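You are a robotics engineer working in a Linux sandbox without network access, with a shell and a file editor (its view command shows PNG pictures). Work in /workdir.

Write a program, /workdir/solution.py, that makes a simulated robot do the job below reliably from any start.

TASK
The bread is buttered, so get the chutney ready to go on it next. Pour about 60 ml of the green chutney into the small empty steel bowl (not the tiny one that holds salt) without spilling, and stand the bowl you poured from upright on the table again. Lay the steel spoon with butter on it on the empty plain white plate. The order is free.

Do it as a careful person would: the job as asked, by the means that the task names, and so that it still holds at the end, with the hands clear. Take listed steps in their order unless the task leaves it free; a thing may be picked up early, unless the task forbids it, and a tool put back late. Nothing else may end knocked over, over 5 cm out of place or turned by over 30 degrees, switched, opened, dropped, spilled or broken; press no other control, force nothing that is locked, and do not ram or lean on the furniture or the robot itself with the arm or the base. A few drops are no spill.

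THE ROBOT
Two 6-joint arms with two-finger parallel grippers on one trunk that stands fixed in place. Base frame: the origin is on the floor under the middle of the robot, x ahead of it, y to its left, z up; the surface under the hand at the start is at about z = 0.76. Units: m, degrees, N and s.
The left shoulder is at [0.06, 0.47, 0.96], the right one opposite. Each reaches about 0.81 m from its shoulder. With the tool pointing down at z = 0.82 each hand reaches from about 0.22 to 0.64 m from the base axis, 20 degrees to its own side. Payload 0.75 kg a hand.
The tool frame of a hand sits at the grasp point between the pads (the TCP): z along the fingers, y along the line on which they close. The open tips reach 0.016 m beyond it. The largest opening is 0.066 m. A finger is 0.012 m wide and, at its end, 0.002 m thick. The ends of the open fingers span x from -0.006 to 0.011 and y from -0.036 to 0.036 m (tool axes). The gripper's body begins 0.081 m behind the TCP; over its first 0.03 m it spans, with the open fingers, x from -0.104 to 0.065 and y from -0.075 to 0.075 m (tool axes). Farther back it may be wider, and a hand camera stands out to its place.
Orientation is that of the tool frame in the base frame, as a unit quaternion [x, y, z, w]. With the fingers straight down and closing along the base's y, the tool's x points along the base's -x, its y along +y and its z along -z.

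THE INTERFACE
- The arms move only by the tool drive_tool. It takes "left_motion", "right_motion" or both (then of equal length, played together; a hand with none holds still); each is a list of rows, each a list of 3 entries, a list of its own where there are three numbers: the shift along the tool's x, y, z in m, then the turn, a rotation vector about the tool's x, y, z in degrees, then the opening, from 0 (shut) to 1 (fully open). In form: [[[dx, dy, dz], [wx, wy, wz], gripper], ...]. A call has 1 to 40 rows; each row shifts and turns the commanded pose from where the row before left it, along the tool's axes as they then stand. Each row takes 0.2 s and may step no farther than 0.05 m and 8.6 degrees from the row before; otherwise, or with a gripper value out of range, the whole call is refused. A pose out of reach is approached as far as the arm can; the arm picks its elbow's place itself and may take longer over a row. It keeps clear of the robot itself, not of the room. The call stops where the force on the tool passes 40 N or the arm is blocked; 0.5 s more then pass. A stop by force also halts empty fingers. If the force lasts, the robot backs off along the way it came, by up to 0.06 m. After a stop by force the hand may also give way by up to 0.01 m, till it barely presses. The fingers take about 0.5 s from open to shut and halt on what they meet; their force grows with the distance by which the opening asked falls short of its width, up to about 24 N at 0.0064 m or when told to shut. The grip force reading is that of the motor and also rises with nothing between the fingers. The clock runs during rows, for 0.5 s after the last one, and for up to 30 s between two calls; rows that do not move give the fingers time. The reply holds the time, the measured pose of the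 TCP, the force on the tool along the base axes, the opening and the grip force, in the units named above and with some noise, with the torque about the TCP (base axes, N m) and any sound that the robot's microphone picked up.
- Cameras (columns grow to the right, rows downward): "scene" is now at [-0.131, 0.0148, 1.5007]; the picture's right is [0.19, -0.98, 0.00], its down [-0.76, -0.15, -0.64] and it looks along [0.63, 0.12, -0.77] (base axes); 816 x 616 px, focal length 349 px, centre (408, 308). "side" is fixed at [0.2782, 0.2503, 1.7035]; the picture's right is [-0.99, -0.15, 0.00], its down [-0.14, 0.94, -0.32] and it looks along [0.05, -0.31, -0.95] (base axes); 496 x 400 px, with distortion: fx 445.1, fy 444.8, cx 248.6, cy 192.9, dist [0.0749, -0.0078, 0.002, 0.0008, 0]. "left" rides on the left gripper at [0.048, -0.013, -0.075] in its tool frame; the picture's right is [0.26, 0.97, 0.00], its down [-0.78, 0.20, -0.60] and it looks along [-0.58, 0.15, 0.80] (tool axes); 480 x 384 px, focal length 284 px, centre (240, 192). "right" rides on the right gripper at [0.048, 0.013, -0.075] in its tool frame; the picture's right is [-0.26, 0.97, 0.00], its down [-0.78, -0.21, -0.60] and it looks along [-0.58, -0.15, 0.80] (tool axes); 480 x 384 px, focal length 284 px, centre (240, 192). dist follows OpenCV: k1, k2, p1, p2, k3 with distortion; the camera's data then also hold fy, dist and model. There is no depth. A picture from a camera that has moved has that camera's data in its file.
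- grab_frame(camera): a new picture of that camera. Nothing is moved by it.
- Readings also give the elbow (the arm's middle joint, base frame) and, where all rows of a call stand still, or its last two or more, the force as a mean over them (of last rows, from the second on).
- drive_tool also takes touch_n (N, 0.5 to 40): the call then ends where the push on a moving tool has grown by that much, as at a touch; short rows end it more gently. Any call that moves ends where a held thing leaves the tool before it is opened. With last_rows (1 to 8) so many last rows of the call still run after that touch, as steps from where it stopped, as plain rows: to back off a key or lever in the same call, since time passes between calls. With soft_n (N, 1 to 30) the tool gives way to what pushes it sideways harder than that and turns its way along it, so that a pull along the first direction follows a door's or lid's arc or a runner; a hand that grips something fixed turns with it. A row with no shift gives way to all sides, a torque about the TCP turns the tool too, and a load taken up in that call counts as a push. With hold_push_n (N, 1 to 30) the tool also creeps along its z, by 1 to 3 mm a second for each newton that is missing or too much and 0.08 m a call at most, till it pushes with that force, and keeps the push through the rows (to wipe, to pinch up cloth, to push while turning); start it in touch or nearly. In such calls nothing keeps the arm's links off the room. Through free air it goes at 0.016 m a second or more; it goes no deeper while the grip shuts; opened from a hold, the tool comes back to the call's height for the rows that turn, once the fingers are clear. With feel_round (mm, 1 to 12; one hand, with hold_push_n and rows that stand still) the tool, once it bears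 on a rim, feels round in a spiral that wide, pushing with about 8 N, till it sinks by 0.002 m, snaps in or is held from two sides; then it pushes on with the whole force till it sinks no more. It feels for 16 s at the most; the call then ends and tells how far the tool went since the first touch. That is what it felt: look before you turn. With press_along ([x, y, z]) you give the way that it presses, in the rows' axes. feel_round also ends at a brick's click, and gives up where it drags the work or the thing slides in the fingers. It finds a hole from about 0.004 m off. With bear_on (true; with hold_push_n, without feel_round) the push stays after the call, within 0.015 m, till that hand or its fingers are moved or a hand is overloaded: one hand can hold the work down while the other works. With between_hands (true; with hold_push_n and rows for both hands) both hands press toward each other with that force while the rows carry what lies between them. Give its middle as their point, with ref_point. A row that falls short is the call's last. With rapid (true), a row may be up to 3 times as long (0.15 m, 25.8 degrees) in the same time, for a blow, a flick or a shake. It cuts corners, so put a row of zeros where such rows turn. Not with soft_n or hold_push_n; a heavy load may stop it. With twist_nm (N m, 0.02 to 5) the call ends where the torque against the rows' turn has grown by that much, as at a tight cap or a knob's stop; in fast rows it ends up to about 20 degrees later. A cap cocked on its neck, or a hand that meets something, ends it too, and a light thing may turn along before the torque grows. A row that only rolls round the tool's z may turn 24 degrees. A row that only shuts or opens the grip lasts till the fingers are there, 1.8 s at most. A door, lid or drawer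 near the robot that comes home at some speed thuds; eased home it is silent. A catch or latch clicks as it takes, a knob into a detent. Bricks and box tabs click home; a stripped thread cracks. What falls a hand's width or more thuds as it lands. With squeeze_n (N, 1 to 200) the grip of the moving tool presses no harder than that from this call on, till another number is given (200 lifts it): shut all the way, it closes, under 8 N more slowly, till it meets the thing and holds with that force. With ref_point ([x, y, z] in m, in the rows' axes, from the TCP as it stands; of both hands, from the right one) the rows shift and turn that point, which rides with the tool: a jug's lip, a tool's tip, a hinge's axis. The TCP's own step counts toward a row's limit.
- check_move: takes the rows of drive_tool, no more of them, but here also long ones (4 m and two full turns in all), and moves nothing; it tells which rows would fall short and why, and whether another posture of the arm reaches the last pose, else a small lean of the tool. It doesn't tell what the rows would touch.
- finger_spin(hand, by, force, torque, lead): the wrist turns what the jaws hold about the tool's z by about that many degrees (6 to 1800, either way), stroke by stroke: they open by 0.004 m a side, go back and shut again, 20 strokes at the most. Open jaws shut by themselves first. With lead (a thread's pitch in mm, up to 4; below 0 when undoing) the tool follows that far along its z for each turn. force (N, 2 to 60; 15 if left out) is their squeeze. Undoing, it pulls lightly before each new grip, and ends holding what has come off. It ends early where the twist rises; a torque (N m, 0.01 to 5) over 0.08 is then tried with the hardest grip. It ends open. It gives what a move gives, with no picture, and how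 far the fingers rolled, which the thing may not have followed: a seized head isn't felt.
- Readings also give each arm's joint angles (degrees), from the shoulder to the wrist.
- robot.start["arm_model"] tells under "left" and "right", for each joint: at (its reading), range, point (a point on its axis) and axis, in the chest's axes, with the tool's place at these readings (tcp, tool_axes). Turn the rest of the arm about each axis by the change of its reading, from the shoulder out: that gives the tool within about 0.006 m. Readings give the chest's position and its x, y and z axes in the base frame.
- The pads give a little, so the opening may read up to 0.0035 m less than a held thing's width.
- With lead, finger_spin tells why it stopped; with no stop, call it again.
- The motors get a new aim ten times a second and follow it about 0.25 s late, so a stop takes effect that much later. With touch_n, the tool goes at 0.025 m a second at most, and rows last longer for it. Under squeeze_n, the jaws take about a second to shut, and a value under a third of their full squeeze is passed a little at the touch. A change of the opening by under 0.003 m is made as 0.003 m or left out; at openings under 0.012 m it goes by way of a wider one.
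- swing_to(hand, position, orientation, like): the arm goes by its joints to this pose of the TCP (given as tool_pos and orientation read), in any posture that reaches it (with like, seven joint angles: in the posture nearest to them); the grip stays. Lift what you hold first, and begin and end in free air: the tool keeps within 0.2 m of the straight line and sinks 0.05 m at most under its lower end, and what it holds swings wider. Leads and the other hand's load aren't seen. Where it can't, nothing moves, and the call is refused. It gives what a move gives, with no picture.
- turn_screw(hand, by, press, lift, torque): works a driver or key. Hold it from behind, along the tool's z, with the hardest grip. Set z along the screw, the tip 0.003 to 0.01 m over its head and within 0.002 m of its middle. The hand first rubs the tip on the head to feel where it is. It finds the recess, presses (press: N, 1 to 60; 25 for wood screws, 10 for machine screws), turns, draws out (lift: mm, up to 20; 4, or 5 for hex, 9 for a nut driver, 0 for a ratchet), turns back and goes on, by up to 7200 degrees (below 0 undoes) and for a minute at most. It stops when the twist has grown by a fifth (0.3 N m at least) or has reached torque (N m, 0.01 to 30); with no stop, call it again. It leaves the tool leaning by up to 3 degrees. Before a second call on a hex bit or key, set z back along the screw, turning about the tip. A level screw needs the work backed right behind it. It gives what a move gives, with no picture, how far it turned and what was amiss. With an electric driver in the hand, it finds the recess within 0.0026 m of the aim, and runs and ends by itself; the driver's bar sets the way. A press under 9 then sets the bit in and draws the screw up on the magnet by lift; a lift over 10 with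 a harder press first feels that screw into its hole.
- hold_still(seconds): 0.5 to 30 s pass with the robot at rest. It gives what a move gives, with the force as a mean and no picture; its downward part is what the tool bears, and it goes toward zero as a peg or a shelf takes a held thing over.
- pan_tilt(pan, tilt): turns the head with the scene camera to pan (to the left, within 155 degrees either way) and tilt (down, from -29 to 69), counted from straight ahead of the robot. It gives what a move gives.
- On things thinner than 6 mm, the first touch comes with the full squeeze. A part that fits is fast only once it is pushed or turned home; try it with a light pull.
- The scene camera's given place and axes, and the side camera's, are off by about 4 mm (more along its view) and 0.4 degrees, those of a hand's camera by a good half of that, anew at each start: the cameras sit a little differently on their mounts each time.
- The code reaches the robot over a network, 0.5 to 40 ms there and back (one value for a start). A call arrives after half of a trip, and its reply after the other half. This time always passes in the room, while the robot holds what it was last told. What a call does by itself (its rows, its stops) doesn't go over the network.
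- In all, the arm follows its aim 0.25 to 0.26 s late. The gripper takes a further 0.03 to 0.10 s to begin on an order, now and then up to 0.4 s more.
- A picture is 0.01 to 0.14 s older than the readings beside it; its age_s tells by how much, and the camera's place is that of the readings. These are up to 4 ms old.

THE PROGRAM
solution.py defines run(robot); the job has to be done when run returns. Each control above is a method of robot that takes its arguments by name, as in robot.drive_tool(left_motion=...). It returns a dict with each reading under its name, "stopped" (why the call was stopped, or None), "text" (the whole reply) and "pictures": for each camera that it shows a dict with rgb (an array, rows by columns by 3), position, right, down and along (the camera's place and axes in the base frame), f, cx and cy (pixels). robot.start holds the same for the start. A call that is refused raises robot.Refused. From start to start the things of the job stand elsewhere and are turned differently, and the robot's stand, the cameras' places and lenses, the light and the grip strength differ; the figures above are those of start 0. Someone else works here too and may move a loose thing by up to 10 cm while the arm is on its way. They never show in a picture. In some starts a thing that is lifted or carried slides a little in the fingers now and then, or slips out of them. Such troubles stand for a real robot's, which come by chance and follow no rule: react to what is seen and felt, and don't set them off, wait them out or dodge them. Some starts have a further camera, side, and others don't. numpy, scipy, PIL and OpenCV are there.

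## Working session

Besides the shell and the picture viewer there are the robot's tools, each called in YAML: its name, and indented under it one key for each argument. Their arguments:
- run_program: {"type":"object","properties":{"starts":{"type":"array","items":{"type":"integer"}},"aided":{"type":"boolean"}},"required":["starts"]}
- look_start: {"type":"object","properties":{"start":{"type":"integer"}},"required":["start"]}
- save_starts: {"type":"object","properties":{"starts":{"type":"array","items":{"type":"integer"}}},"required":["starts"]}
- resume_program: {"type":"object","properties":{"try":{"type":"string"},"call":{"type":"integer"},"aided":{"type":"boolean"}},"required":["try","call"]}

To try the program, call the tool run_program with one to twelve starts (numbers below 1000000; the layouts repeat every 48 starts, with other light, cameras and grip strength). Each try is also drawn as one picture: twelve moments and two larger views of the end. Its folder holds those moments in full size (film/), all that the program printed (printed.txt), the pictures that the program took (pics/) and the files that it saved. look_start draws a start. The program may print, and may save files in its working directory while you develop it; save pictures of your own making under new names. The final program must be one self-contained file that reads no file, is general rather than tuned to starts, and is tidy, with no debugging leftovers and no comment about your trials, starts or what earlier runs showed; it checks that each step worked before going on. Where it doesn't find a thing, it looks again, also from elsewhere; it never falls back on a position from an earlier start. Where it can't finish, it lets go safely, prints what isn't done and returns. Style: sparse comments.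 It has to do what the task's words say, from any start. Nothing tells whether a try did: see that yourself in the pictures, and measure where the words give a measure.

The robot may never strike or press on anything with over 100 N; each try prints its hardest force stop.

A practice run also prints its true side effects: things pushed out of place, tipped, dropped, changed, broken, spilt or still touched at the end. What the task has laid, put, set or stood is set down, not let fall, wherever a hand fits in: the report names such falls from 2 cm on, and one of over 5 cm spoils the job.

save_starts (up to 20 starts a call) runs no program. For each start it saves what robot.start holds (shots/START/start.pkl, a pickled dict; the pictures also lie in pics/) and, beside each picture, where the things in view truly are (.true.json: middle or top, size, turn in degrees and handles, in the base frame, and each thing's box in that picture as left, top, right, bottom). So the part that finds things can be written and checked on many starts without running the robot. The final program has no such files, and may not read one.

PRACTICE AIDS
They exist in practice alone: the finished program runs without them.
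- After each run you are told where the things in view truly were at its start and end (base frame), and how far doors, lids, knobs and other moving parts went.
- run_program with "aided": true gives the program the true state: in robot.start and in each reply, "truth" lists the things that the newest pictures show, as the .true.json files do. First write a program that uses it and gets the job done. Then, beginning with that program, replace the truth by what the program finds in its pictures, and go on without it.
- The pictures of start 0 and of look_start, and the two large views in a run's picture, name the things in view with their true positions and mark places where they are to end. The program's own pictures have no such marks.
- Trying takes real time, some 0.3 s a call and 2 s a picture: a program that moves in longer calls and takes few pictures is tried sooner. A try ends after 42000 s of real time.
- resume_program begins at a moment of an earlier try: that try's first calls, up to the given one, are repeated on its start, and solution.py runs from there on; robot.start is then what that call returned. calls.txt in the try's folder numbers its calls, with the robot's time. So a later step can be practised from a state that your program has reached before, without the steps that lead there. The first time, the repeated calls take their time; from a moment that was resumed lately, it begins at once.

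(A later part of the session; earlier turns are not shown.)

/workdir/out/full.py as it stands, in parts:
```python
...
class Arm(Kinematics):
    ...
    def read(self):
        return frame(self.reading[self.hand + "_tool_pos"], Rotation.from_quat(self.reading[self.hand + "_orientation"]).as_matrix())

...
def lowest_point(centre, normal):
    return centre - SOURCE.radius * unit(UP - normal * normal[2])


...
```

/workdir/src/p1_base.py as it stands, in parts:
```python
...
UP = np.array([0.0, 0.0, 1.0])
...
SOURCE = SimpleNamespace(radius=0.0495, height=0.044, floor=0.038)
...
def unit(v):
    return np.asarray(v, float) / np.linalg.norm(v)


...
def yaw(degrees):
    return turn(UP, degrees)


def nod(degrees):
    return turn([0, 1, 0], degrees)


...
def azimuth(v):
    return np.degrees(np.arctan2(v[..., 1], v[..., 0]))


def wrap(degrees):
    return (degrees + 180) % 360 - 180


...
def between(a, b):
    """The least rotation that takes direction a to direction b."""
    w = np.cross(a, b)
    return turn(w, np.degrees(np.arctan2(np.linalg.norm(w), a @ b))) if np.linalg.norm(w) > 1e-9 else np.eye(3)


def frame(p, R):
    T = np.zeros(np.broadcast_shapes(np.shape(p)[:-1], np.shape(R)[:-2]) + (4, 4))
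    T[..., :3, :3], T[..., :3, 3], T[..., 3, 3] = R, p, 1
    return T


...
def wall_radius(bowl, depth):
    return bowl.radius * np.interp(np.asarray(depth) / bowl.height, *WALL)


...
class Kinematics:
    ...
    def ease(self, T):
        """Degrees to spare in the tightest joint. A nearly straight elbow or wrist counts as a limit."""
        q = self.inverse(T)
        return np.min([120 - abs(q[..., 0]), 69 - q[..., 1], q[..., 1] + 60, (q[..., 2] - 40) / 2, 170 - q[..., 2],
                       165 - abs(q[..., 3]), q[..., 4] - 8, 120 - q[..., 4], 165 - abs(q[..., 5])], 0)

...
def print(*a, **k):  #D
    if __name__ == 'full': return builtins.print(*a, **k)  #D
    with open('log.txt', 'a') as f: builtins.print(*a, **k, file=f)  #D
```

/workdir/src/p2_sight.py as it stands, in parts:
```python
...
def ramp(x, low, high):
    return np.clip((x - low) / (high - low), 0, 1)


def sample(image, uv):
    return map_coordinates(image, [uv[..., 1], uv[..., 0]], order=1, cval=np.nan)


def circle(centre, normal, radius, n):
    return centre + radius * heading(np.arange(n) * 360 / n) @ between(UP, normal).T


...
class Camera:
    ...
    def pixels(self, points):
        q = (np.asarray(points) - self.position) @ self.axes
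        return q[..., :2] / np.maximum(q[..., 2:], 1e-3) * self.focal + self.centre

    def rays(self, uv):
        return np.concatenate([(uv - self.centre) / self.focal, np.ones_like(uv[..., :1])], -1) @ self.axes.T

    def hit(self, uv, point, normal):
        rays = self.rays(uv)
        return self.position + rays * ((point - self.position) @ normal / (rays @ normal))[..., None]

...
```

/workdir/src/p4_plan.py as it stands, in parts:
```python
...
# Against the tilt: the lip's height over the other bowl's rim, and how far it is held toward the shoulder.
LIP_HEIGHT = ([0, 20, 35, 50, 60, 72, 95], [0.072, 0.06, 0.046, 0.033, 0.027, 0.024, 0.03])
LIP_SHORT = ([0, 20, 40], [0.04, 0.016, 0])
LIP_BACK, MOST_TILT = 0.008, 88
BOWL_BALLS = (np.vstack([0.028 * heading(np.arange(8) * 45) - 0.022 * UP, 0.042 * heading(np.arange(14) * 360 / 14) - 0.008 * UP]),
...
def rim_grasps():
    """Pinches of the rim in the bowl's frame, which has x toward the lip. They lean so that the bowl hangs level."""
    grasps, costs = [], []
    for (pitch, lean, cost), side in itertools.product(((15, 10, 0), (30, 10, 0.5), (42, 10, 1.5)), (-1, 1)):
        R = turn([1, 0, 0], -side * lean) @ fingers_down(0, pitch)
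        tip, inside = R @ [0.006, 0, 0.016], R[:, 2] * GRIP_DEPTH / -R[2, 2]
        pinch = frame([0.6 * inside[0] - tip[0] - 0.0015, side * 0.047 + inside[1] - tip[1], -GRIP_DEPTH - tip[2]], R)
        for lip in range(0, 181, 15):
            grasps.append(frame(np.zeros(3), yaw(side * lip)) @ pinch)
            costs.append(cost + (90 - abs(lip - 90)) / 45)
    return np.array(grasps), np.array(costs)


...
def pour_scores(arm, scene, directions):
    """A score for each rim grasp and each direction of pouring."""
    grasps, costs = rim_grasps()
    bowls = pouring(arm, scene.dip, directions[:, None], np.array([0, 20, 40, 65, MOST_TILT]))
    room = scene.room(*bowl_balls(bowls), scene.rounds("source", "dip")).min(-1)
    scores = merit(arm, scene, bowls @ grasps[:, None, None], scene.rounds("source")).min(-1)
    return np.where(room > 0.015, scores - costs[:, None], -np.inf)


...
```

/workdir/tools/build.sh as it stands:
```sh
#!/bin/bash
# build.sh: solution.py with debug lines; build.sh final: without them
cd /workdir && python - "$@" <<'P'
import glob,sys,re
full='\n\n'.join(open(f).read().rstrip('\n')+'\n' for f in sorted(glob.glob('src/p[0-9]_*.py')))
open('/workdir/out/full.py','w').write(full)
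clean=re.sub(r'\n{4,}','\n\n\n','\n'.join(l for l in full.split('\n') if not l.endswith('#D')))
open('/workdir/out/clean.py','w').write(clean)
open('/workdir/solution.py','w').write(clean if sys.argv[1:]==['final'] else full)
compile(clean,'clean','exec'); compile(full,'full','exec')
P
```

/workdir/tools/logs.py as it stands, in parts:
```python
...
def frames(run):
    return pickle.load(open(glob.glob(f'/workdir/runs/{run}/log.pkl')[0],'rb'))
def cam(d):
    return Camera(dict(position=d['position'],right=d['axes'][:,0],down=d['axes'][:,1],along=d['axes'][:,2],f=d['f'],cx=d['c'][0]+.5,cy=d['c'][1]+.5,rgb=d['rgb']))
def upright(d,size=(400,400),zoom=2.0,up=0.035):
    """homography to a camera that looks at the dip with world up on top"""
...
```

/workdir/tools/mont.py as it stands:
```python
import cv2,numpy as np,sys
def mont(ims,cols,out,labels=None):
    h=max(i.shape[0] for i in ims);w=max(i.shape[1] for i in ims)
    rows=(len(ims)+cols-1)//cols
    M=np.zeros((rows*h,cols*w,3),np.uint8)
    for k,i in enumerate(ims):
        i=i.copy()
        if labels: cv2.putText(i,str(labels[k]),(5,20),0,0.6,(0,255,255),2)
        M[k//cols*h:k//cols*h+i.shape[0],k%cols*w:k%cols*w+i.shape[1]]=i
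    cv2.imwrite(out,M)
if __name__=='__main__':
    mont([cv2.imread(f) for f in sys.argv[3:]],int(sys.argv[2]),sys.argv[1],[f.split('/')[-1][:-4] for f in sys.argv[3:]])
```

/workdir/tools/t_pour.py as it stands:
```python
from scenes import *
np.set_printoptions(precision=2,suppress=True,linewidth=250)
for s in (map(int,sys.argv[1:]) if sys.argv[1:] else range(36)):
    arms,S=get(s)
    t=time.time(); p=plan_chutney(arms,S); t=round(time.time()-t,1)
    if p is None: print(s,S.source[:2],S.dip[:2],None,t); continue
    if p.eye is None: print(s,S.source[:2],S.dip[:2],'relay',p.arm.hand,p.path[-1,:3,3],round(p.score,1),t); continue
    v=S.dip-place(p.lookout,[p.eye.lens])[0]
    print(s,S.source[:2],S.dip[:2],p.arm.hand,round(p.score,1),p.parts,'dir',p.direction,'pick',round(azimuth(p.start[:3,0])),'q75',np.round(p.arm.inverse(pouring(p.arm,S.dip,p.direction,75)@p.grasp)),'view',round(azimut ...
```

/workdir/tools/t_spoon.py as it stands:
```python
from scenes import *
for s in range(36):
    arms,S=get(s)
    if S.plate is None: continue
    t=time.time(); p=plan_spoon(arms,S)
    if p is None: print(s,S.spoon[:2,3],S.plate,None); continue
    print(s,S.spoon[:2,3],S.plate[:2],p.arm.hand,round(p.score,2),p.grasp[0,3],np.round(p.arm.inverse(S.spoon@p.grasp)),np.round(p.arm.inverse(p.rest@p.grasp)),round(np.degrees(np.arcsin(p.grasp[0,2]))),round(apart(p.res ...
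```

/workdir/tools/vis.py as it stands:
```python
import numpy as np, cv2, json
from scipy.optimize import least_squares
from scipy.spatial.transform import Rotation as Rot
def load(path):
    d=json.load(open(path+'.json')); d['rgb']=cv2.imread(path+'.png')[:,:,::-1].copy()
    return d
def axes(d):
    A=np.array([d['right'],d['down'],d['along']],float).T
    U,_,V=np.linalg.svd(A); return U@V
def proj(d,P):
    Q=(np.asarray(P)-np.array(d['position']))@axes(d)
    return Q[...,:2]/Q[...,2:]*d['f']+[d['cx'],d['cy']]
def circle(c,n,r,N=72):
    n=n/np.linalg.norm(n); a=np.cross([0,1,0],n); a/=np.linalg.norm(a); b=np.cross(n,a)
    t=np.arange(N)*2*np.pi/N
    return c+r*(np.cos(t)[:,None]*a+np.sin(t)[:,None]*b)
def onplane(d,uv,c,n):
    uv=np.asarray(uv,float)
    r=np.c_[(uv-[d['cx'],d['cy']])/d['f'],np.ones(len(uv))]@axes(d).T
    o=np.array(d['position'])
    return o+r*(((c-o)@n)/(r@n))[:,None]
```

View /workdir/out/a.png

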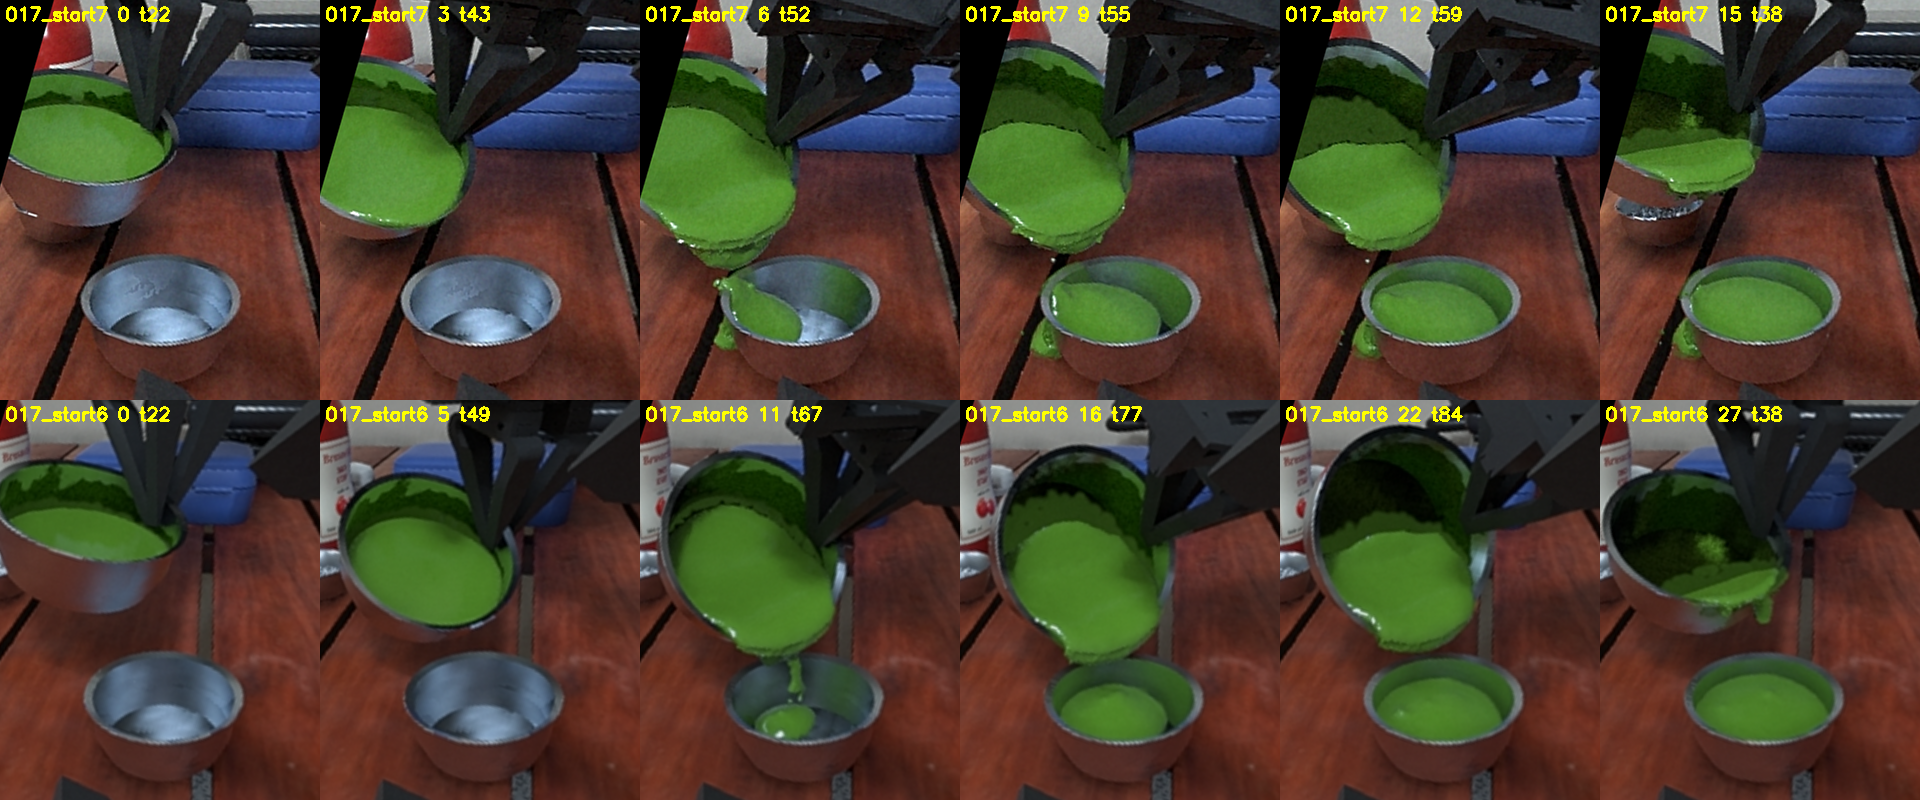

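```bash
cd /workdir && cat > tools/t_held.py <<'E'
from logs import *
def fit_edge(camera, outside, radius, centre, normal, search, firm, in_the_way=None):
    g = np.arange(-search, search + 1, 2.0)
    shifts = np.stack(np.meshgrid(g, g), -1).reshape(-1, 1, 2)
    guesses = []
    for scale in (0.88, 0.94, 1, 1.06, 1.13):
        c = camera.position + (centre - camera.position) * scale
        outer, inner = (sample(outside, camera.pixels(circle(c, normal, radius * k, 48)) + shifts) for k in (1.07, 0.94))
        score = np.nan_to_num(outer - inner).mean(1)
        ray = unit(camera.rays(camera.pixels(c) + shifts[score.argmax(), 0]))
        guesses.append((score.max(), camera.position + ray * np.linalg.norm(c - camera.position)))
    x = np.r_[max(guesses, key=lambda guess: guess[0])[1], 0, 0]
    across = between(UP, normal)[:, :2]
    def axis(x):
        return unit(normal + across @ x[3:])
    def misfit(x):
        spokes = camera.hit(edge, x[:3], axis(x)) - x[:3]
        on_rim = x[:3] + radius * spokes / np.linalg.norm(spokes, axis=1, keepdims=True)
        return np.r_[((camera.pixels(on_rim) - edge) * outward).sum(1), x[3:] / firm]
    for width in (12, 8, 5, 3, 2.5):
        uv = camera.pixels(circle(x[:3], axis(x), radius, 120))
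        outward = (np.roll(uv, -1, 0) - np.roll(uv, 1, 0)) @ [[0, -1], [1, 0]]
        outward /= np.linalg.norm(outward, axis=1, keepdims=True) * np.sign(((uv - uv.mean(0)) * outward).sum())
        probes = uv[:, None] + np.arange(-width - 1.5, width + 1.51, 0.25)[:, None] * outward[:, None]
        v = sample(outside, probes)
        step = np.nan_to_num(v[:, 12:] - v[:, :-12])
        seen = step.max(1) > 0.35
        if seen.sum() < 15:
            return centre, normal, 0.0, None
        edge, outward = probes[np.arange(len(uv)), step.argmax(1) + 6][seen], outward[seen]
        fit = least_squares(misfit, x, loss="cauchy", f_scale=max(0.5, width / 6), x_scale=[1e-3] * 3 + [1e-2] * 2)
        x = fit.x
    return x[:3], axis(x), float((abs(fit.fun[:-2]) < 1).sum() / len(uv)), edge
if __name__=='__main__':
  ims=[];names=[]
  for run in sys.argv[1:]:
    L=frames(run)
    for i,d in enumerate(L):
        if d['tilt']>62 or i==len(L)-1: continue
        c=cam(d); H=d['held']
        out=1-ramp(c.green,0.0,0.3)
        ce,n,sh,edge=fit_edge(c,out,0.0455,H[:3,3],H[:3,2],50,0.1)
        tt=d['truth']['steel bowl of green chutney']; tn=(yaw(azimuth(n))@nod(tt['tilt']))[:,2]
        td=np.array(d['truth']['small steel dip bowl']['centre'])+0.018*UP
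        tl=lowest_point(tt['centre']+0.022*tn,tn)-td
        Y=yaw(d['direction'])
        e=lowest_point(ce,n)-d['dip']-tl; v=unit(ce-c.position)
        print(run,i,round(d['tilt']),'share',round(sh,2),'tilt',round(np.degrees(np.arccos(n[2])),1),tt['tilt'],'az',round(wrap(azimuth(n)-d['direction'])),'true lip',np.round(1e3*tl@Y,1),'err',np.round(1e3*e@Y,1),'along view',round(1e3*e@v,1))
        if i in (0,1,3,6):
            im,draw=upright(d,(320,400),2.0,.05); draw(circle(ce,n,.0455,60),(0,0,255)); ims.append(im); names.append(f'{run} {i}')
  mont(ims,6,'/workdir/out/a.png',names)
E
bash tools/build.sh; cd tools && python t_held.py 017_start7 017_start6 015_start0
```

```text
017_start7 0 22 share 0.59 tilt 21.4 22 az 3 true lip [-10.3  -0.8  56.9] err [ 3.9 -5.   0.6] along view -5.7
017_start7 1 31 share 0.55 tilt 30.8 31 az 1 true lip [-12.7  -7.3  51.4] err [ 2.  -4.7 -0.6] along view -3.6
017_start7 2 40 share 0.48 tilt 43.3 40 az 6 true lip [-16.1 -10.6  39. ] err [-0.4 -3.5 -4.7] along view 0.2
017_start7 3 43 share 0.49 tilt 47.4 44 az 6 true lip [-15.9 -11.4  36.4] err [-1.8 -3.2 -4.5] along view 1.6
017_start7 4 46 share 0.44 tilt 57.5 46 az 13 true lip [-17.6  -2.8  33.7] err [-1.  -5.9 -9.9] along view 1.4
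017_start7 5 49 share 0.42 tilt 60.7 50 az 14 true lip [-19.3  -3.6  33.2] err [ 1.4 -7.4 -8.3] along view -1.9
017_start7 6 52 share 0.42 tilt 61.8 53 az 16 true lip [-19.4  -2.9  28.7] err [ 14.1 -14.   -3.4] along view -16.9
017_start7 7 52 share 0.48 tilt 62.2 53 az 14 true lip [-19.8  -3.6  30.7] err [  9.5 -11.5  -5.3] along view -11.4
017_start7 8 55 share 0.46 tilt 62.7 56 az 11 true lip [-20.   -5.2  27.3] err [ 10.3 -11.2  -3.3] along view -12.6
017_start7 9 55 share 0.48 tilt 66.5 56 az 16 true lip [-15.2   4.   32.3] err [ 10.6 -14.3  -5.9] along view -13.8
017_start7 10 58 share 0.53 tilt 69.3 59 az 13 true lip [-15.6   2.5  29.9] err [ 5.5 -9.5 -7.4] along view -6.8
017_start7 11 58 share 0.49 tilt 71.0 59 az 13 true lip [-15.5  -1.8  33.9] err [ 2.1 -8.8 -9.5] along view -3.1
017_start7 12 59 share 0.38 tilt 62.4 60 az 6 true lip [-14.5  -5.   30.1] err [-21.1  10.7 -24.5] along view 30.4
017_start7 13 60 share 0.47 tilt 62.9 61 az 17 true lip [-17.3   4.7  27.4] err [ 11.8 -12.9  -3.7] along view -14.7
017_start7 14 60 share 0.4 tilt 63.1 60 az 16 true lip [-15.8   3.2  30.1] err [  8.2 -12.6  -5.3] along view -11.0
017_start6 0 22 share 0.85 tilt 18.5 19 az 17 true lip [-8.5 13.5 66.7] err [ 0.1  0.3 -1.9] along view 0.6
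017_start6 1 31 share 0.87 tilt 30.4 30 az 6 true lip [-0.9  5.2 50.3] err [ 2.9 -1.8 -0.1] along view -3.2
017_start6 2 40 share 0.87 tilt 33.7 34 az 1 true lip [-16.7  10.4  38.6] err [ 3.  -3.5  0.3] along view -4.2
017_start6 3 43 share 0.84 tilt 33.7 34 az -1 true lip [-22.3  13.5  33.6] err [ 4.2 -3.6  1.2] along view -5.5
017_start6 4 46 share 0.86 tilt 37.1 37 az -1 true lip [-27.1  16.3  24.8] err [ 3.3 -3.5  0.6] along view -4.6
017_start6 5 49 share 0.86 tilt 39.9 40 az -1 true lip [-15.8  12.8  26. ] err [ 3.4 -4.2  0.9] along view -5.2
017_start6 6 52 share 0.85 tilt 43.4 43 az -1 true lip [-9.6 10.2 27.3] err [ 2.3 -4.   0.7] along view -4.1
017_start6 7 55 share 0.84 tilt 46.3 46 az 0 true lip [-9.2  8.6 27.7] err [ 2. -4.  1.] along view -4.0
017_start6 8 58 share 0.86 tilt 49.7 49 az -1 true lip [-8.9  7.5 25.1] err [ 1.1 -3.2  0.3] along view -2.7
017_start6 9 61 share 0.8 tilt 53.8 52 az 3 true lip [-6.   6.4 25.5] err [ 3.4 -6.2  1.1] along view -6.3
015_start0 0 20 share 0.18 tilt 29.4 19 az 15 true lip [ 8.7  7.1 77.7] err [ 35.7 -12.   22. ] along view -42.0
015_start0 1 30 share 0.34 tilt 23.1 27 az 31 true lip [ 3.4 14.3 73.1] err [-8.5  0.9 -5.2] along view 9.6
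015_start0 2 40 share 0.41 tilt 35.9 35 az 23 true lip [12.3 -1.7 60.6] err [-3.3 -1.4 -2.8] along view 3.6
015_start0 3 43 share 0.4 tilt 41.3 38 az 20 true lip [10.6 -0.9 64.9] err [-3.8 -2.1 -2.6] along view 3.8
015_start0 4 46 share 0.43 tilt 39.4 41 az 26 true lip [10.6  2.9 55.1] err [ 1.5 -4.2 -0.8] along view -2.2
015_start0 5 49 share 0.51 tilt 39.3 43 az 26 true lip [11.7  4.  47.3] err [ 3.9 -4.4  1.4] along view -5.2
015_start0 6 52 share 0.47 tilt 42.5 46 az 24 true lip [15.3  1.4 45.7] err [ 2.5 -3.7  1.7] along view -3.9
015_start0 7 55 share 0.29 tilt 26.9 49 az 6 true lip [ 19.5 -14.2  42.1] err [-11.4  11.5 -12.4] along view 18.7
015_start0 8 58 share 0.33 tilt 25.9 52 az 13 true lip [17.6 -6.9 38.5] err [-7.8 10.2 -9.4] along view 14.0
015_start0 9 61 share 0.3 tilt 27.9 55 az 9 true lip [ 20.  -10.   36.1] err [-7.6  9.8 -9.7] along view 13.9
```

View /workdir/out/a.png

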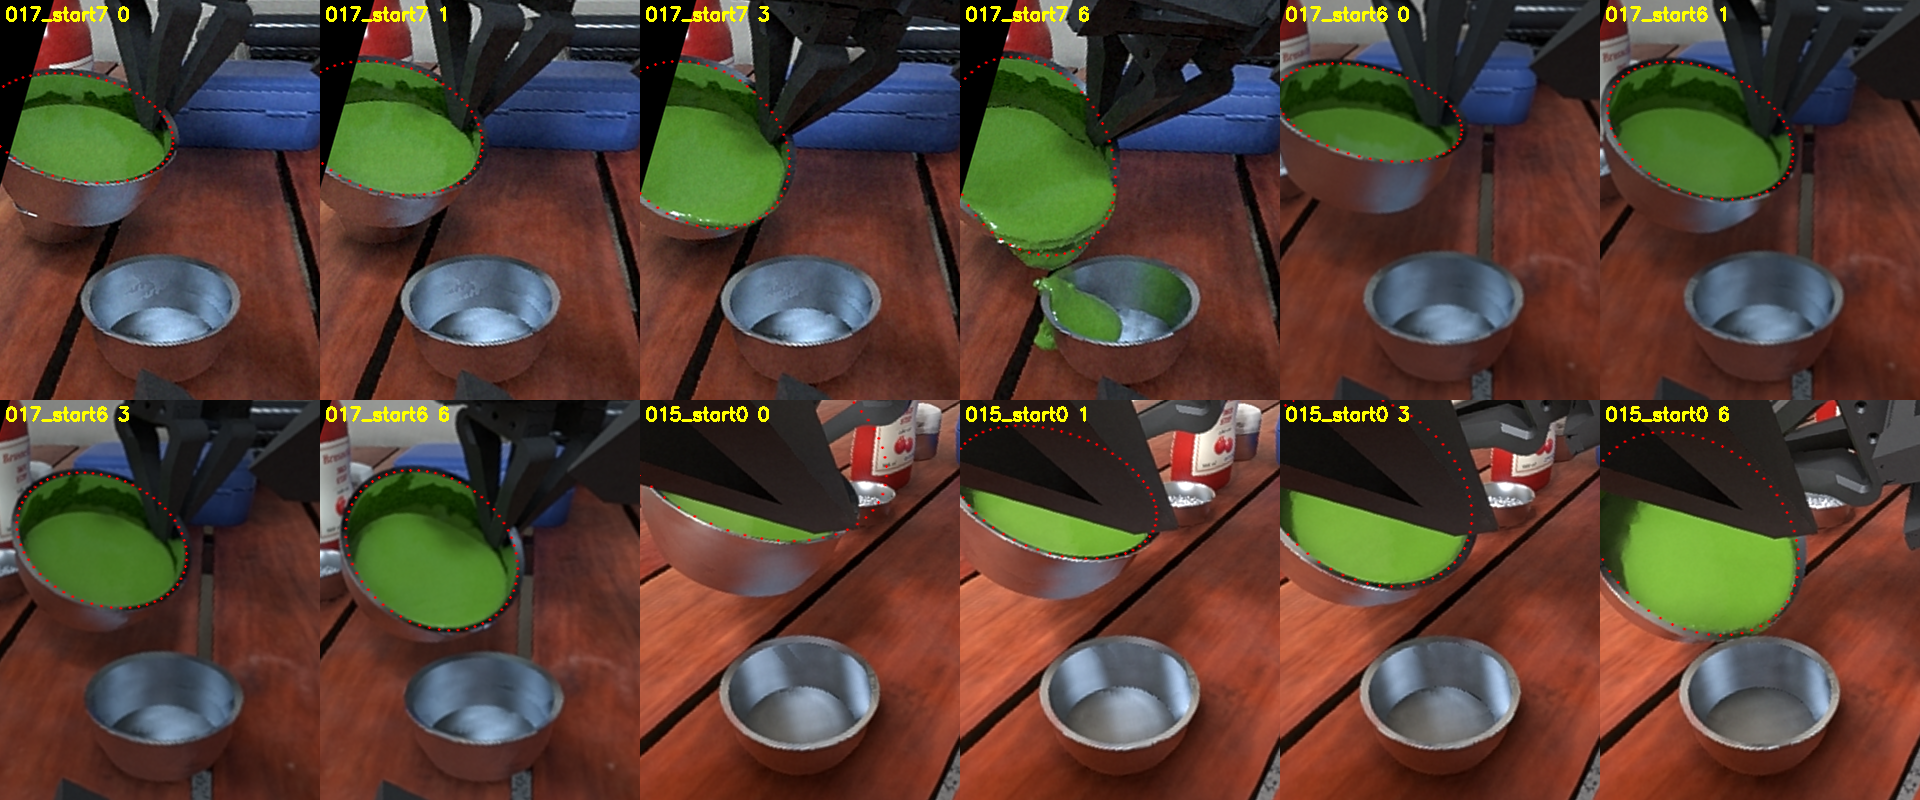

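```bash
cd /workdir && cat > tools/t_drift.py <<'E'
from t_held import *
for run,k in (('017_start7',1),('017_start6',2),('015_start0',4)):
    L=frames(run); G=None
    for i,d in enumerate(L):
        if i<k: continue
        c=cam(d); H=d['held']
        if G is None:
            ce,n,sh,edge=fit_edge(c,1-ramp(c.green,0.0,0.3),0.0463,H[:3,3],H[:3,2],50,0.1)
            G=np.linalg.inv(frame(ce,between(H[:3,2],n)@H[:3,:3]))@d['tool']
        H=d['tool']@np.linalg.inv(G); n=H[:3,2]
        tt=d['truth']['steel bowl of green chutney']; tn=(yaw(azimuth(n))@nod(tt['tilt']))[:,2]
        td=np.array(d['truth']['small steel dip bowl']['centre'])+0.018*UP
        tl=lowest_point(tt['centre']+0.022*tn,tn)-td
        Y=yaw(d['direction'])
        e=lowest_point(H[:3,3],n)-d['dip']-tl
        if i%2==0 or i==k: print(run,i,round(d['tilt']),'tilt',round(np.degrees(np.arccos(n[2])),1),tt['tilt'],'yaw',tt['yaw'],'az',round(wrap(azimuth(n)-d['direction'])),'true lip',np.round(1e3*tl@Y,1),'err',np.round(1e3*e@Y,1))
print(tt)
# capacity against tilt
g=np.mgrid[-.05:.05:.0005,-.05:.05:.0005,0:.038:.0005].reshape(3,-1).T
P=g[np.hypot(g[:,0],g[:,1])<wall_radius(SOURCE,g[:,2])]
for t in range(0,91,5):
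    a=np.radians(t); h=-P[:,0]*np.sin(a)-P[:,2]*np.cos(a)
    print(t,round((h<-.047*np.sin(a)).sum()*.0005**3*1e6),round((h<-.047*np.sin(a)+.006).sum()*.0005**3*1e6),round((h<-.047*np.sin(a)+.012).sum()*.0005**3*1e6),end=' | ')
E
cd tools && python t_drift.py; cat t_level.py; ls ../runs/010_start3/pics
```

```text
017_start7 1 31 tilt 30.9 31 yaw -70.0 az 1 true lip [-12.7  -7.3  51.4] err [-2.3 -2.5 -2. ]
017_start7 2 40 tilt 39.7 40 yaw -72.0 az 1 true lip [-15.8 -14.7  39. ] err [-0.3 -3.   0. ]
017_start7 4 46 tilt 45.4 46 yaw -74.0 az 1 true lip [-16.3 -13.6  33.7] err [ 0.3 -3.   2. ]
017_start7 6 52 tilt 51.4 53 yaw -78.0 az 1 true lip [-17.7 -14.6  28.7] err [ 2.7 -3.7  4.4]
017_start7 8 55 tilt 54.6 56 yaw -80.0 az 1 true lip [-19.1 -13.4  27.3] err [ 3.3 -3.8  4. ]
017_start7 10 58 tilt 57.3 59 yaw -82.0 az 1 true lip [-14.3  -7.1  29.9] err [ 4.1 -3.7  4.2]
017_start7 12 59 tilt 58.3 60 yaw -83.0 az 1 true lip [-14.2  -9.1  30.1] err [ 3.9 -4.   4.2]
017_start7 14 60 tilt 59.2 60 yaw -84.0 az 1 true lip [-14.2  -8.   30.1] err [ 3.2 -5.   4.2]
017_start6 2 40 tilt 33.7 34 yaw -173.0 az 1 true lip [-16.7  10.4  38.6] err [-1.3 -0.8 -1.4]
017_start6 4 46 tilt 37.0 37 yaw -173.0 az -3 true lip [-27.2  15.1  24.8] err [-1.7  0.5 -1.5]
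017_start6 6 52 tilt 43.4 43 yaw -171.0 az -3 true lip [-9.7  8.7 27.3] err [-3.3  0.4 -1.5]
017_start6 8 58 tilt 48.9 49 yaw -169.0 az -3 true lip [-9.   6.2 25.1] err [-2.6 -0.  -0.8]
017_start6 10 64 tilt 54.9 55 yaw -166.0 az -2 true lip [-6.6  3.3 24.1] err [-3.5 -0.2 -0.2]
017_start6 12 70 tilt 61.1 61 yaw -162.0 az -2 true lip [-7.   2.3 21.4] err [-4.3  0.4  0.8]
017_start6 14 73 tilt 63.9 64 yaw -161.0 az -2 true lip [-8.   1.5 24.2] err [-5.1  0.3  0.8]
017_start6 16 77 tilt 68.6 68 yaw -158.0 az -2 true lip [-7.1  6.2 18.3] err [-5.7  0.4  1.4]
017_start6 18 80 tilt 70.8 70 yaw -156.0 az -2 true lip [-7.7  3.2 22. ] err [-5.3  0.3  1.3]
017_start6 20 82 tilt 72.8 72 yaw -155.0 az -2 true lip [-7.6  4.4 23.7] err [-5.7 -0.3  1.4]
017_start6 22 84 tilt 74.6 74 yaw -153.0 az -2 true lip [-6.9  2.6 25.5] err [-5.8 -0.1  2. ]
017_start6 24 86 tilt 76.6 76 yaw -152.0 az -2 true lip [-7.   2.6 26.3] err [-4.9  0.3  2.3]
017_start6 26 87 tilt 77.6 77 yaw -151.0 az -2 true lip [-7.   3.3 28.7] err [-5.4  0.3  1.9]
015_start0 4 46 tilt 39.3 41 yaw -157.0 az 26 true lip [10.5  3.3 55.1] err [-1.4 -3.3 -2.1]
015_start0 6 52 tilt 44.7 46 yaw -154.0 az 24 true lip [15.1  1.7 45.7] err [-2.4 -3.7 -2. ]
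015_start0 8 58 tilt 50.4 52 yaw -149.0 az 22 true lip [15.5 -0.1 38.5] err [-1.9 -3.5 -1.7]
015_start0 10 64 tilt 55.9 58 yaw -144.0 az 20 true lip [19.5 -3.2 34.7] err [-2.6 -3.6 -1.1]
015_start0 12 70 tilt 61.5 63 yaw -138.0 az 19 true lip [19.5 -5.2 31.9] err [-2.4 -4.3 -2.9]
015_start0 14 76 tilt 67.3 69 yaw -131.0 az 18 true lip [22.3 -7.6 29.7] err [-2.9 -4.3 -2.7]
{'name': 'steel bowl of green chutney', 'centre': [0.572, 0.01, 0.86], 'size': [0.1, 0.098, 0.044], 'yaw': -129.0, 'tilt': 72, 'foot_top_z': [0.787, 0.933]}
0 218 222 222 | 5 193 220 222 | 10 167 201 219 | 15 140 177 203 | 20 114 151 182 | 25 88 125 158 | 30 66 100 134 | 35 49 79 110 | 40 37 62 90 | 45 27 48 73 | 50 20 38 60 | 55 14 30 50 | 60 9 23 41 | 65 5 18 34 | 70 3 13 27 | 75 1 9 22 | 80 0 6 18 | 85 0 4 14 | 90 0 2 10 | import sys,glob; sys.path[:0]=['/workdir/tools','/workdir/out']
from full import *
from vis import load
from mont import mont
np.set_printoptions(precision=4,suppress=True,linewidth=200)
fs=sorted(glob.glob('/workdir/runs/007_start0/pics/*left.png'))
c0=Camera(load(fs[0][:-4]))
D,n,sh=fit_rim(c0,DIP.radius,np.array([.553,.001,.796])); print(D,n,sh)
R=between(n,UP); tip=c0.position.copy(); D=tip+R@(D-tip)
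ims=[]
for f in fs:
    c=Camera(load(f[:-4])); c.axes=R@c.axes
    print(f[-12:],end=' '); v=poured_ml(c,D); print('   ->',v)
000_left.json
000_left.png
000_right.json
000_right.png
000_scene.json
000_scene.png
000_side.json
000_side.png
005_scene.json
005_scene.png
007_right.json
007_right.png
010_right.json
010_right.png
012_left.json
012_left.png
013_scene.json
013_scene.png
```

```bash
cd /workdir
python - <<'E'
import re
p='src/p1_base.py'; s=open(p).read()
s=s.replace("(q[..., 2] - 40) / 2,","(q[..., 2] - 56) / 1.4,")
open(p,'w').write(s)
p='src/p4_plan.py'; s=open(p).read()
s=s.replace("LIP_HEIGHT = ([0, 20, 35, 50, 60, 72, 95], [0.072, 0.06, 0.046, 0.033, 0.027, 0.024, 0.03])","LIP_HEIGHT = ([0, 24, 36, 48, 60, 72, 95], [0.075, 0.064, 0.047, 0.035, 0.029, 0.027, 0.031])")
s=s.replace("LIP_SHORT = ([0, 20, 40], [0.04, 0.016, 0])","LIP_SHORT = ([0, 24, 33], [0.07, 0.014, 0])")
s=s.replace("LIP_BACK, MOST_TILT = 0.008, 88","LIP_BACK, MOST_TILT = 0.005, 88")
s=s.replace("((15, 10, 0), (30, 10, 0.5), (42, 10, 1.5))","((15, 10, 0), (30, 10, 0.5), (42, 10, 1.5), (52, 10, 3))")
s=s.replace("np.array([0, 20, 40, 65, MOST_TILT])","np.array([0, 15, 33, 50, 70, MOST_TILT])")
open(p,'w').write(s)
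E
bash tools/build.sh; cd tools; python t_pour.py; python t_spoon.py
```

```text
0 [ 0.48 -0.19] [0.55 0.  ] right -5.7 [-2.9 -1.1 -0.3 -1.4 35. ] dir 165 pick 165 q75 [  52.   52.   79. -129.   55.  105.] view -60 35 0.24 1.0
1 [ 0.46 -0.17] [0.6  0.03] relay right [ 0.46 -0.    0.83] -11.0 5.0
2 [ 0.44 -0.17] [ 0.58 -0.01] right -6.6 [-3.7 -1.2 -0.3 -1.4 61. ] dir 165 pick 180 q75 [  45.   57.   77. -151.   58.  120.] view -60 35 0.24 0.8
3 [ 0.49 -0.25] [ 0.49 -0.01] right -3.7 [-1.  -1.  -0.3 -1.4 11. ] dir 180 pick 135 q75 [  55.   45.   95. -129.   60.  139.] view -60 35 0.24 1.5
4 [ 0.42 -0.15] [0.54 0.01] right -5.5 [-2.7 -1.1 -0.3 -1.4 35. ] dir 165 pick 180 q75 [  53.   52.   79. -128.   56.  105.] view -60 35 0.24 1.2
5 [ 0.53 -0.27] [ 0.6  -0.01] right -8.7 [-5.8 -1.  -0.8 -1.1 61. ] dir 150 pick 105 q75 [  49.   63.   64. -129.   62.  101.] view -60 33 0.29 0.6
6 [ 0.45 -0.21] [ 0.49 -0.08] right -2.7 [-0.4 -0.7 -0.3 -1.4 11. ] dir 180 pick 180 q75 [  49.   40.  108. -139.   62.  148.] view -60 35 0.24 1.4
7 [ 0.47 -0.3 ] [ 0.56 -0.14] right -2.6 [-0.2 -0.5 -0.8 -1.1 13. ] dir 135 pick 135 q75 [ 49.  45.  77. -67.  69. -61.] view -75 33 0.29 0.9
8 [ 0.51 -0.27] [0.51 0.  ] right -4.4 [-1.5 -1.1 -0.3 -1.4 11. ] dir 165 pick 135 q75 [  59.   53.   78. -108.   66.  123.] view -75 35 0.24 1.2
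9 [ 0.48 -0.27] [ 0.48 -0.04] right -3.3 [-0.8 -0.8 -0.3 -1.4 10. ] dir 165 pick 150 q75 [  58.   43.   95. -111.   64.  115.] view -75 35 0.24 1.7
10 [ 0.5  -0.32] [ 0.54 -0.06] right -4.3 [-1.3 -0.8 -0.8 -1.4 10. ] dir 150 pick 105 q75 [ 55.  50.  80. -99.  70. 104.] view -90 33 0.29 1.6
11 [ 0.46 -0.28] [0.56 0.03] right -9.3 [-5.6 -2.  -0.3 -1.4 61. ] dir 165 pick 105 q75 [  50.   59.   71. -144.   58.  113.] view -60 35 0.24 6.8
(own layers) 12 [ 0.5  -0.18] [0.59 0.01] right -9.7 [-5.7 -1.4 -1.3 -1.4 61. ] dir 165 pick 180 q75 [  46.   61.   68. -148.   55.  115.] view -75 32 0.35 1.6
13 [ 0.47 -0.26] [ 0.52 -0.02] right -3.8 [-1.1 -0.9 -0.4 -1.4 11. ] dir 165 pick 165 q75 [  57.   51.   83. -111.   66.  126.] view -75 35 0.24 1.0
(own layers) 14 [ 0.48 -0.29] [0.61 0.09] None 2.5
15 [ 0.53 -0.14] [0.53 0.  ] right -4.2 [-1.9 -0.6 -0.3 -1.4 35. ] dir 165 pick 165 q75 [  53.   50.   83. -129.   57.  107.] view -60 35 0.24 0.8
(own layers) 16 [ 0.55 -0.24] [0.58 0.  ] right -8.1 [-4.8 -1.1 -0.8 -1.4 60. ] dir 150 pick 150 q75 [  50.   56.   69. -126.   52.   87.] view -90 33 0.29 0.6
17 [ 0.43 -0.24] [0.46 0.02] right -3.6 [-1.  -0.9 -0.3 -1.4 10. ] dir 165 pick 165 q75 [  64.   49.   82. -103.   65.  106.] view -75 35 0.24 1.5
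18 [ 0.46 -0.15] [0.54 0.13] relay right [ 0.46 -0.02  0.83] -8.5 5.3
19 [ 0.53 -0.22] [0.54 0.03] right -7.1 [-3.8 -1.1 -0.8 -1.4 60. ] dir 150 pick 165 q75 [  56.   55.   71. -121.   57.   85.] view -90 33 0.29 0.9
20 [ 0.44 -0.27] [0.57 0.07] relay right [ 0.46 -0.    0.83] -8.7 4.5
21 [ 0.49 -0.14] [0.52 0.06] right -7.3 [-4.4 -1.2 -0.3 -1.4 60. ] dir 150 pick 165 q75 [  59.   58.   65. -117.   57.   80.] view -75 35 0.24 0.7
(own layers) 22 [ 0.53 -0.22] [0.5  0.03] right -5.8 [-2.6 -1.4 -0.3 -1.4 35. ] dir 165 pick 105 q75 [  59.   51.   81. -123.   60.  103.] view -75 35 0.24 1.2
23 [ 0.49 -0.15] [0.56 0.09] relay right [ 0.46 -0.    0.83] -8.3 4.7
24 [ 0.49 -0.21] [0.58 0.  ] right -6.7 [-4.  -1.  -0.3 -1.4 61. ] dir 165 pick 180 q75 [  46.   58.   73. -149.   57.  117.] view -60 35 0.24 0.6
25 [ 0.53 -0.19] [0.54 0.16] relay right [ 0.46 -0.02  0.83] -8.1 6.3
26 [ 0.46 -0.07] [0.56 0.06] left -8.5 [-3.2 -2.4 -0.8 -2.  48. ] dir 210 pick -150 q75 [ -51.   50.   84.  118.   65. -101.] view 90 33 0.29 1.4
27 [ 0.53 -0.24] [0.54 0.05] right -9.3 [-5.1 -2.1 -0.8 -1.4 60. ] dir 150 pick 105 q75 [  56.   58.   66. -119.   56.   82.] view -90 33 0.29 6.4
(own layers) 28 [ 0.55 -0.27] [0.59 0.03] None 3.2
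(own layers) 29 [ 0.53 -0.18] [0.58 0.01] right -9.8 [-6.7 -1.1 -0.7 -1.4 61. ] dir 150 pick 120 q75 [  52.   62.   65. -128.   65.  100.] view -75 35 0.24 2.1
(own layers) 30 [ 0.56 -0.14] [0.61 0.07] None 2.2
31 [ 0.43 -0.22] [0.54 0.05] right -8.4 [-4.8 -1.9 -0.3 -1.4 61. ] dir 165 pick 120 q75 [  53.   60.   69. -141.   58.  111.] view -75 35 0.24 0.6
32 [ 0.46 -0.27] [0.54 0.13] relay right [ 0.48 -0.    0.83] -8.9 5.4
(own layers) 33 [ 0.56 -0.26] [ 0.59 -0.06] right -5.2 [-2.4 -0.7 -0.8 -1.4 35. ] dir 150 pick 105 q75 [  49.   52.   78. -118.   62.   99.] view -90 33 0.29 1.0
34 [ 0.48 -0.13] [0.5 0.1] relay right [ 0.46 -0.02  0.83] -9.5 7.4
35 [ 0.42 -0.25] [ 0.46 -0.12] right -2.6 [-0.4 -0.6 -0.3 -1.4 11. ] dir 165 pick 165 q75 [  56.   38.  113. -118.   73.  143.] view -75 35 0.24 1.3
0 [ 0.301 -0.227] [0.358 0.17 ] right -3.76 -0.038 [  28.   15.  146.   94.   22. -139.] [64. 52. 63.  4. 40. -9.] 30 0.036 0.2
1 [ 0.299 -0.187] [0.352 0.21 ] right -6.23 -0.038 [  31.   20.  146.  120.   31. -161.] [66. 55. 61.  5. 28. -8.] 40 0.036 0.2
2 [ 0.299 -0.187] [0.36  0.206] right -6.19 -0.038 [  31.   20.  146.  120.   31. -161.] [ 65.  55.  61.   6.  28. -10.] 40 0.036 0.2
3 [ 0.307 -0.173] [0.362 0.224] right -6.55 -0.005 [ 52.  30. 105.  -5.  54. -22.] [ 47.  42.  83.   7.  47. 143.] -10 0.306 1.9
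4 [ 0.303 -0.133] [0.358 0.262] left -6.77 -0.005 [-61.  58.  58. -43.  40.  71.] [ -52.   36.  105.   39.   71. -146.] -40 0.012 0.2
5 [ 0.313 -0.181] [0.372 0.216] right -3.04 -0.022 [  33.   22.  140.  116.   29. -155.] [ 37.  54.  67.  49.  49. -93.] 40 0.233 3.0
6 [ 0.301 -0.231] [0.362 0.166] right -3.54 -0.038 [  27.   15.  146.   94.   22. -139.] [66. 51. 64. -4. 39.  8.] 30 0.036 0.2
7 [ 0.301 -0.231] [0.354 0.162] right -2.99 -0.038 [  27.   15.  146.   94.   22. -139.] [64. 50. 67.  4. 38. -9.] 30 0.036 0.2
8 [ 0.313 -0.187] [0.354 0.208] right -5.32 -0.038 [  30.   21.  143.  115.   31. -157.] [65. 54. 62.  6. 28. -9.] 40 0.036 0.2
9 [ 0.295 -0.227] [0.36 0.16] right -3.03 -0.038 [  28.   15.  147.   97.   22. -141.] [66. 50. 66. -4. 38.  8.] 30 0.036 0.2
10 [ 0.305 -0.237] [0.366 0.166] right -3.7 -0.038 [  25.   15.  146.   92.   23. -139.] [65. 52. 63. -4. 39.  8.] 30 0.036 0.2
11 [ 0.309 -0.177] [0.308 0.22 ] right -4.84 -0.038 [  32.   21.  143.  118.   30. -158.] [70. 53. 64. -0. 27.  1.] 40 0.036 0.2
(own layers) 12 [ 0.351 -0.173] [0.402 0.218] right -7.15 -0.005 [ 45.  30. 106.   0.  45. -31.] [ 47.  32. 101.  -0.  47.  87.] 0 0.38 0.7
13 [ 0.305 -0.227] [0.36  0.168] right -3.65 -0.038 [  27.   15.  145.   93.   22. -138.] [66. 52. 63. -4. 39.  9.] 30 0.036 0.2
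(own layers) 14 [ 0.347 -0.183] [0.38  0.214] right -6.51 -0.038 [  27.   23.  137.  105.   30. -149.] [ 36.  59.  58.  46.  53. -89.] 40 0.218 2.3
15 [ 0.305 -0.177] [0.36  0.218] right -3.69 -0.022 [ 39.  19. 137.  91.  18.  55.] [ 47.  51.  69.  27.  37. 129.] 30 0.195 1.3
(own layers) 16 [ 0.357 -0.233] [0.416 0.166] right -3.89 -0.038 [  16.   23.  139.   96.   34. -150.] [61. 52. 66. -1. 26.  2.] 40 0.036 0.2
17 [ 0.309 -0.175] [0.37  0.224 0.78 ] None
18 [ 0.305 -0.129] [0.364 0.268] right -3.34 -0.038 [ 47.  21. 127.  33.  17. -59.] [ 47.  49.  70.  15.  45. -43.] 20 0.259 1.7
19 [ 0.305 -0.231] [0.312 0.168] right -2.41 -0.038 [  26.   15.  145.   93.   22. -138.] [68. 50. 66.  1. 38. -3.] 30 0.024 0.2
20 [ 0.303 -0.179] [0.362 0.216] right -2.74 -0.005 [  37.   22.  139.  120.   28. -155.] [ 40.  53.  70.  50.  47. -92.] 40 0.23 2.8
21 [ 0.303 -0.173] [0.36 0.22] right -5.06 -0.005 [ 52.  30. 106.  -5.  53. -20.] [ 47.  47.  73.   7.  52. 143.] -10 0.286 0.7
(own layers) 22 [ 0.351 -0.129] [0.394 0.264] right -2.75 -0.005 [ 49.  34.  97.   0.  49. -27.] [ 50.  33. 100.  -0.  48. 110.] 0 0.408 1.7
24 [ 0.299 -0.183] [0.35 0.21] right -6.07 -0.038 [  32.   20.  145.  120.   31. -160.] [66. 54. 61.  5. 28. -8.] 40 0.036 0.2
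25 [ 0.305 -0.131] [0.362 0.266] right -2.46 -0.022 [  43.   24.  135.  123.   25. -152.] [ 40.  54.  69.  49.  47. -91.] 40 0.258 3.2
26 [ 0.307 -0.177] [0.366 0.22 ] right -6.36 -0.022 [  35.   22.  141.  119.   29. -156.] [ 54.  57.  62.  11.  22. -15.] 40 0.152 0.7
27 [ 0.301 -0.179] [0.36 0.22] right -2.74 -0.038 [  37.   17.  140.   96.   18. -131.] [ 40.  50.  72.  35.  49. -82.] 30 0.234 2.1
(own layers) 28 [ 0.349 -0.181] [0.41  0.216] right -7.02 -0.038 [  27.   23.  136.  105.   30. -148.] [ 34.  56.  64.  48.  53. -93.] 40 0.227 1.8
(own layers) 29 [ 0.351 -0.133] [0.41 0.26] right -2.96 -0.005 [ 49.  34.  98.   0.  48. -27.] [ 50.  33. 100.  -0.  48. 110.] 0 0.406 1.4
(own layers) 30 [ 0.359 -0.143] [0.416 0.254] right -2.81 -0.005 [ 47.  33.  98.   0.  48. -29.] [ 49.  31. 104.  -0.  46. 109.] 0 0.421 1.5
31 [ 0.313 -0.133] [0.37  0.258] right -2.48 -0.022 [  41.   24.  134.  120.   25. -150.] [ 40.  54.  69.  49.  47. -91.] 40 0.248 2.3
32 [ 0.305 -0.179] [0.33 0.22] right -5.78 -0.038 [  32.   21.  144.  119.   30. -159.] [68. 55. 61.  2. 28. -3.] 40 0.036 0.2
(own layers) 33 [ 0.349 -0.173] [0.4   0.216] right -6.85 -0.005 [ 45.  30. 106.   0.  44. -31.] [ 47.  32. 100.  -0.  47.  87.] 0 0.378 1.4
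34 [ 0.299 -0.171] [0.32  0.218] right -5.47 -0.038 [  35.   21.  144.  122.   30. -159.] [69. 54. 63.  1. 27. -2.] 40 0.036 0.2
35 [ 0.305 -0.185] [0.36  0.208] right -6.0 -0.038 [  31.   21.  144.  118.   31. -159.] [ 65.  55.  60.   6.  29. -10.] 40 0.036 0.2
```

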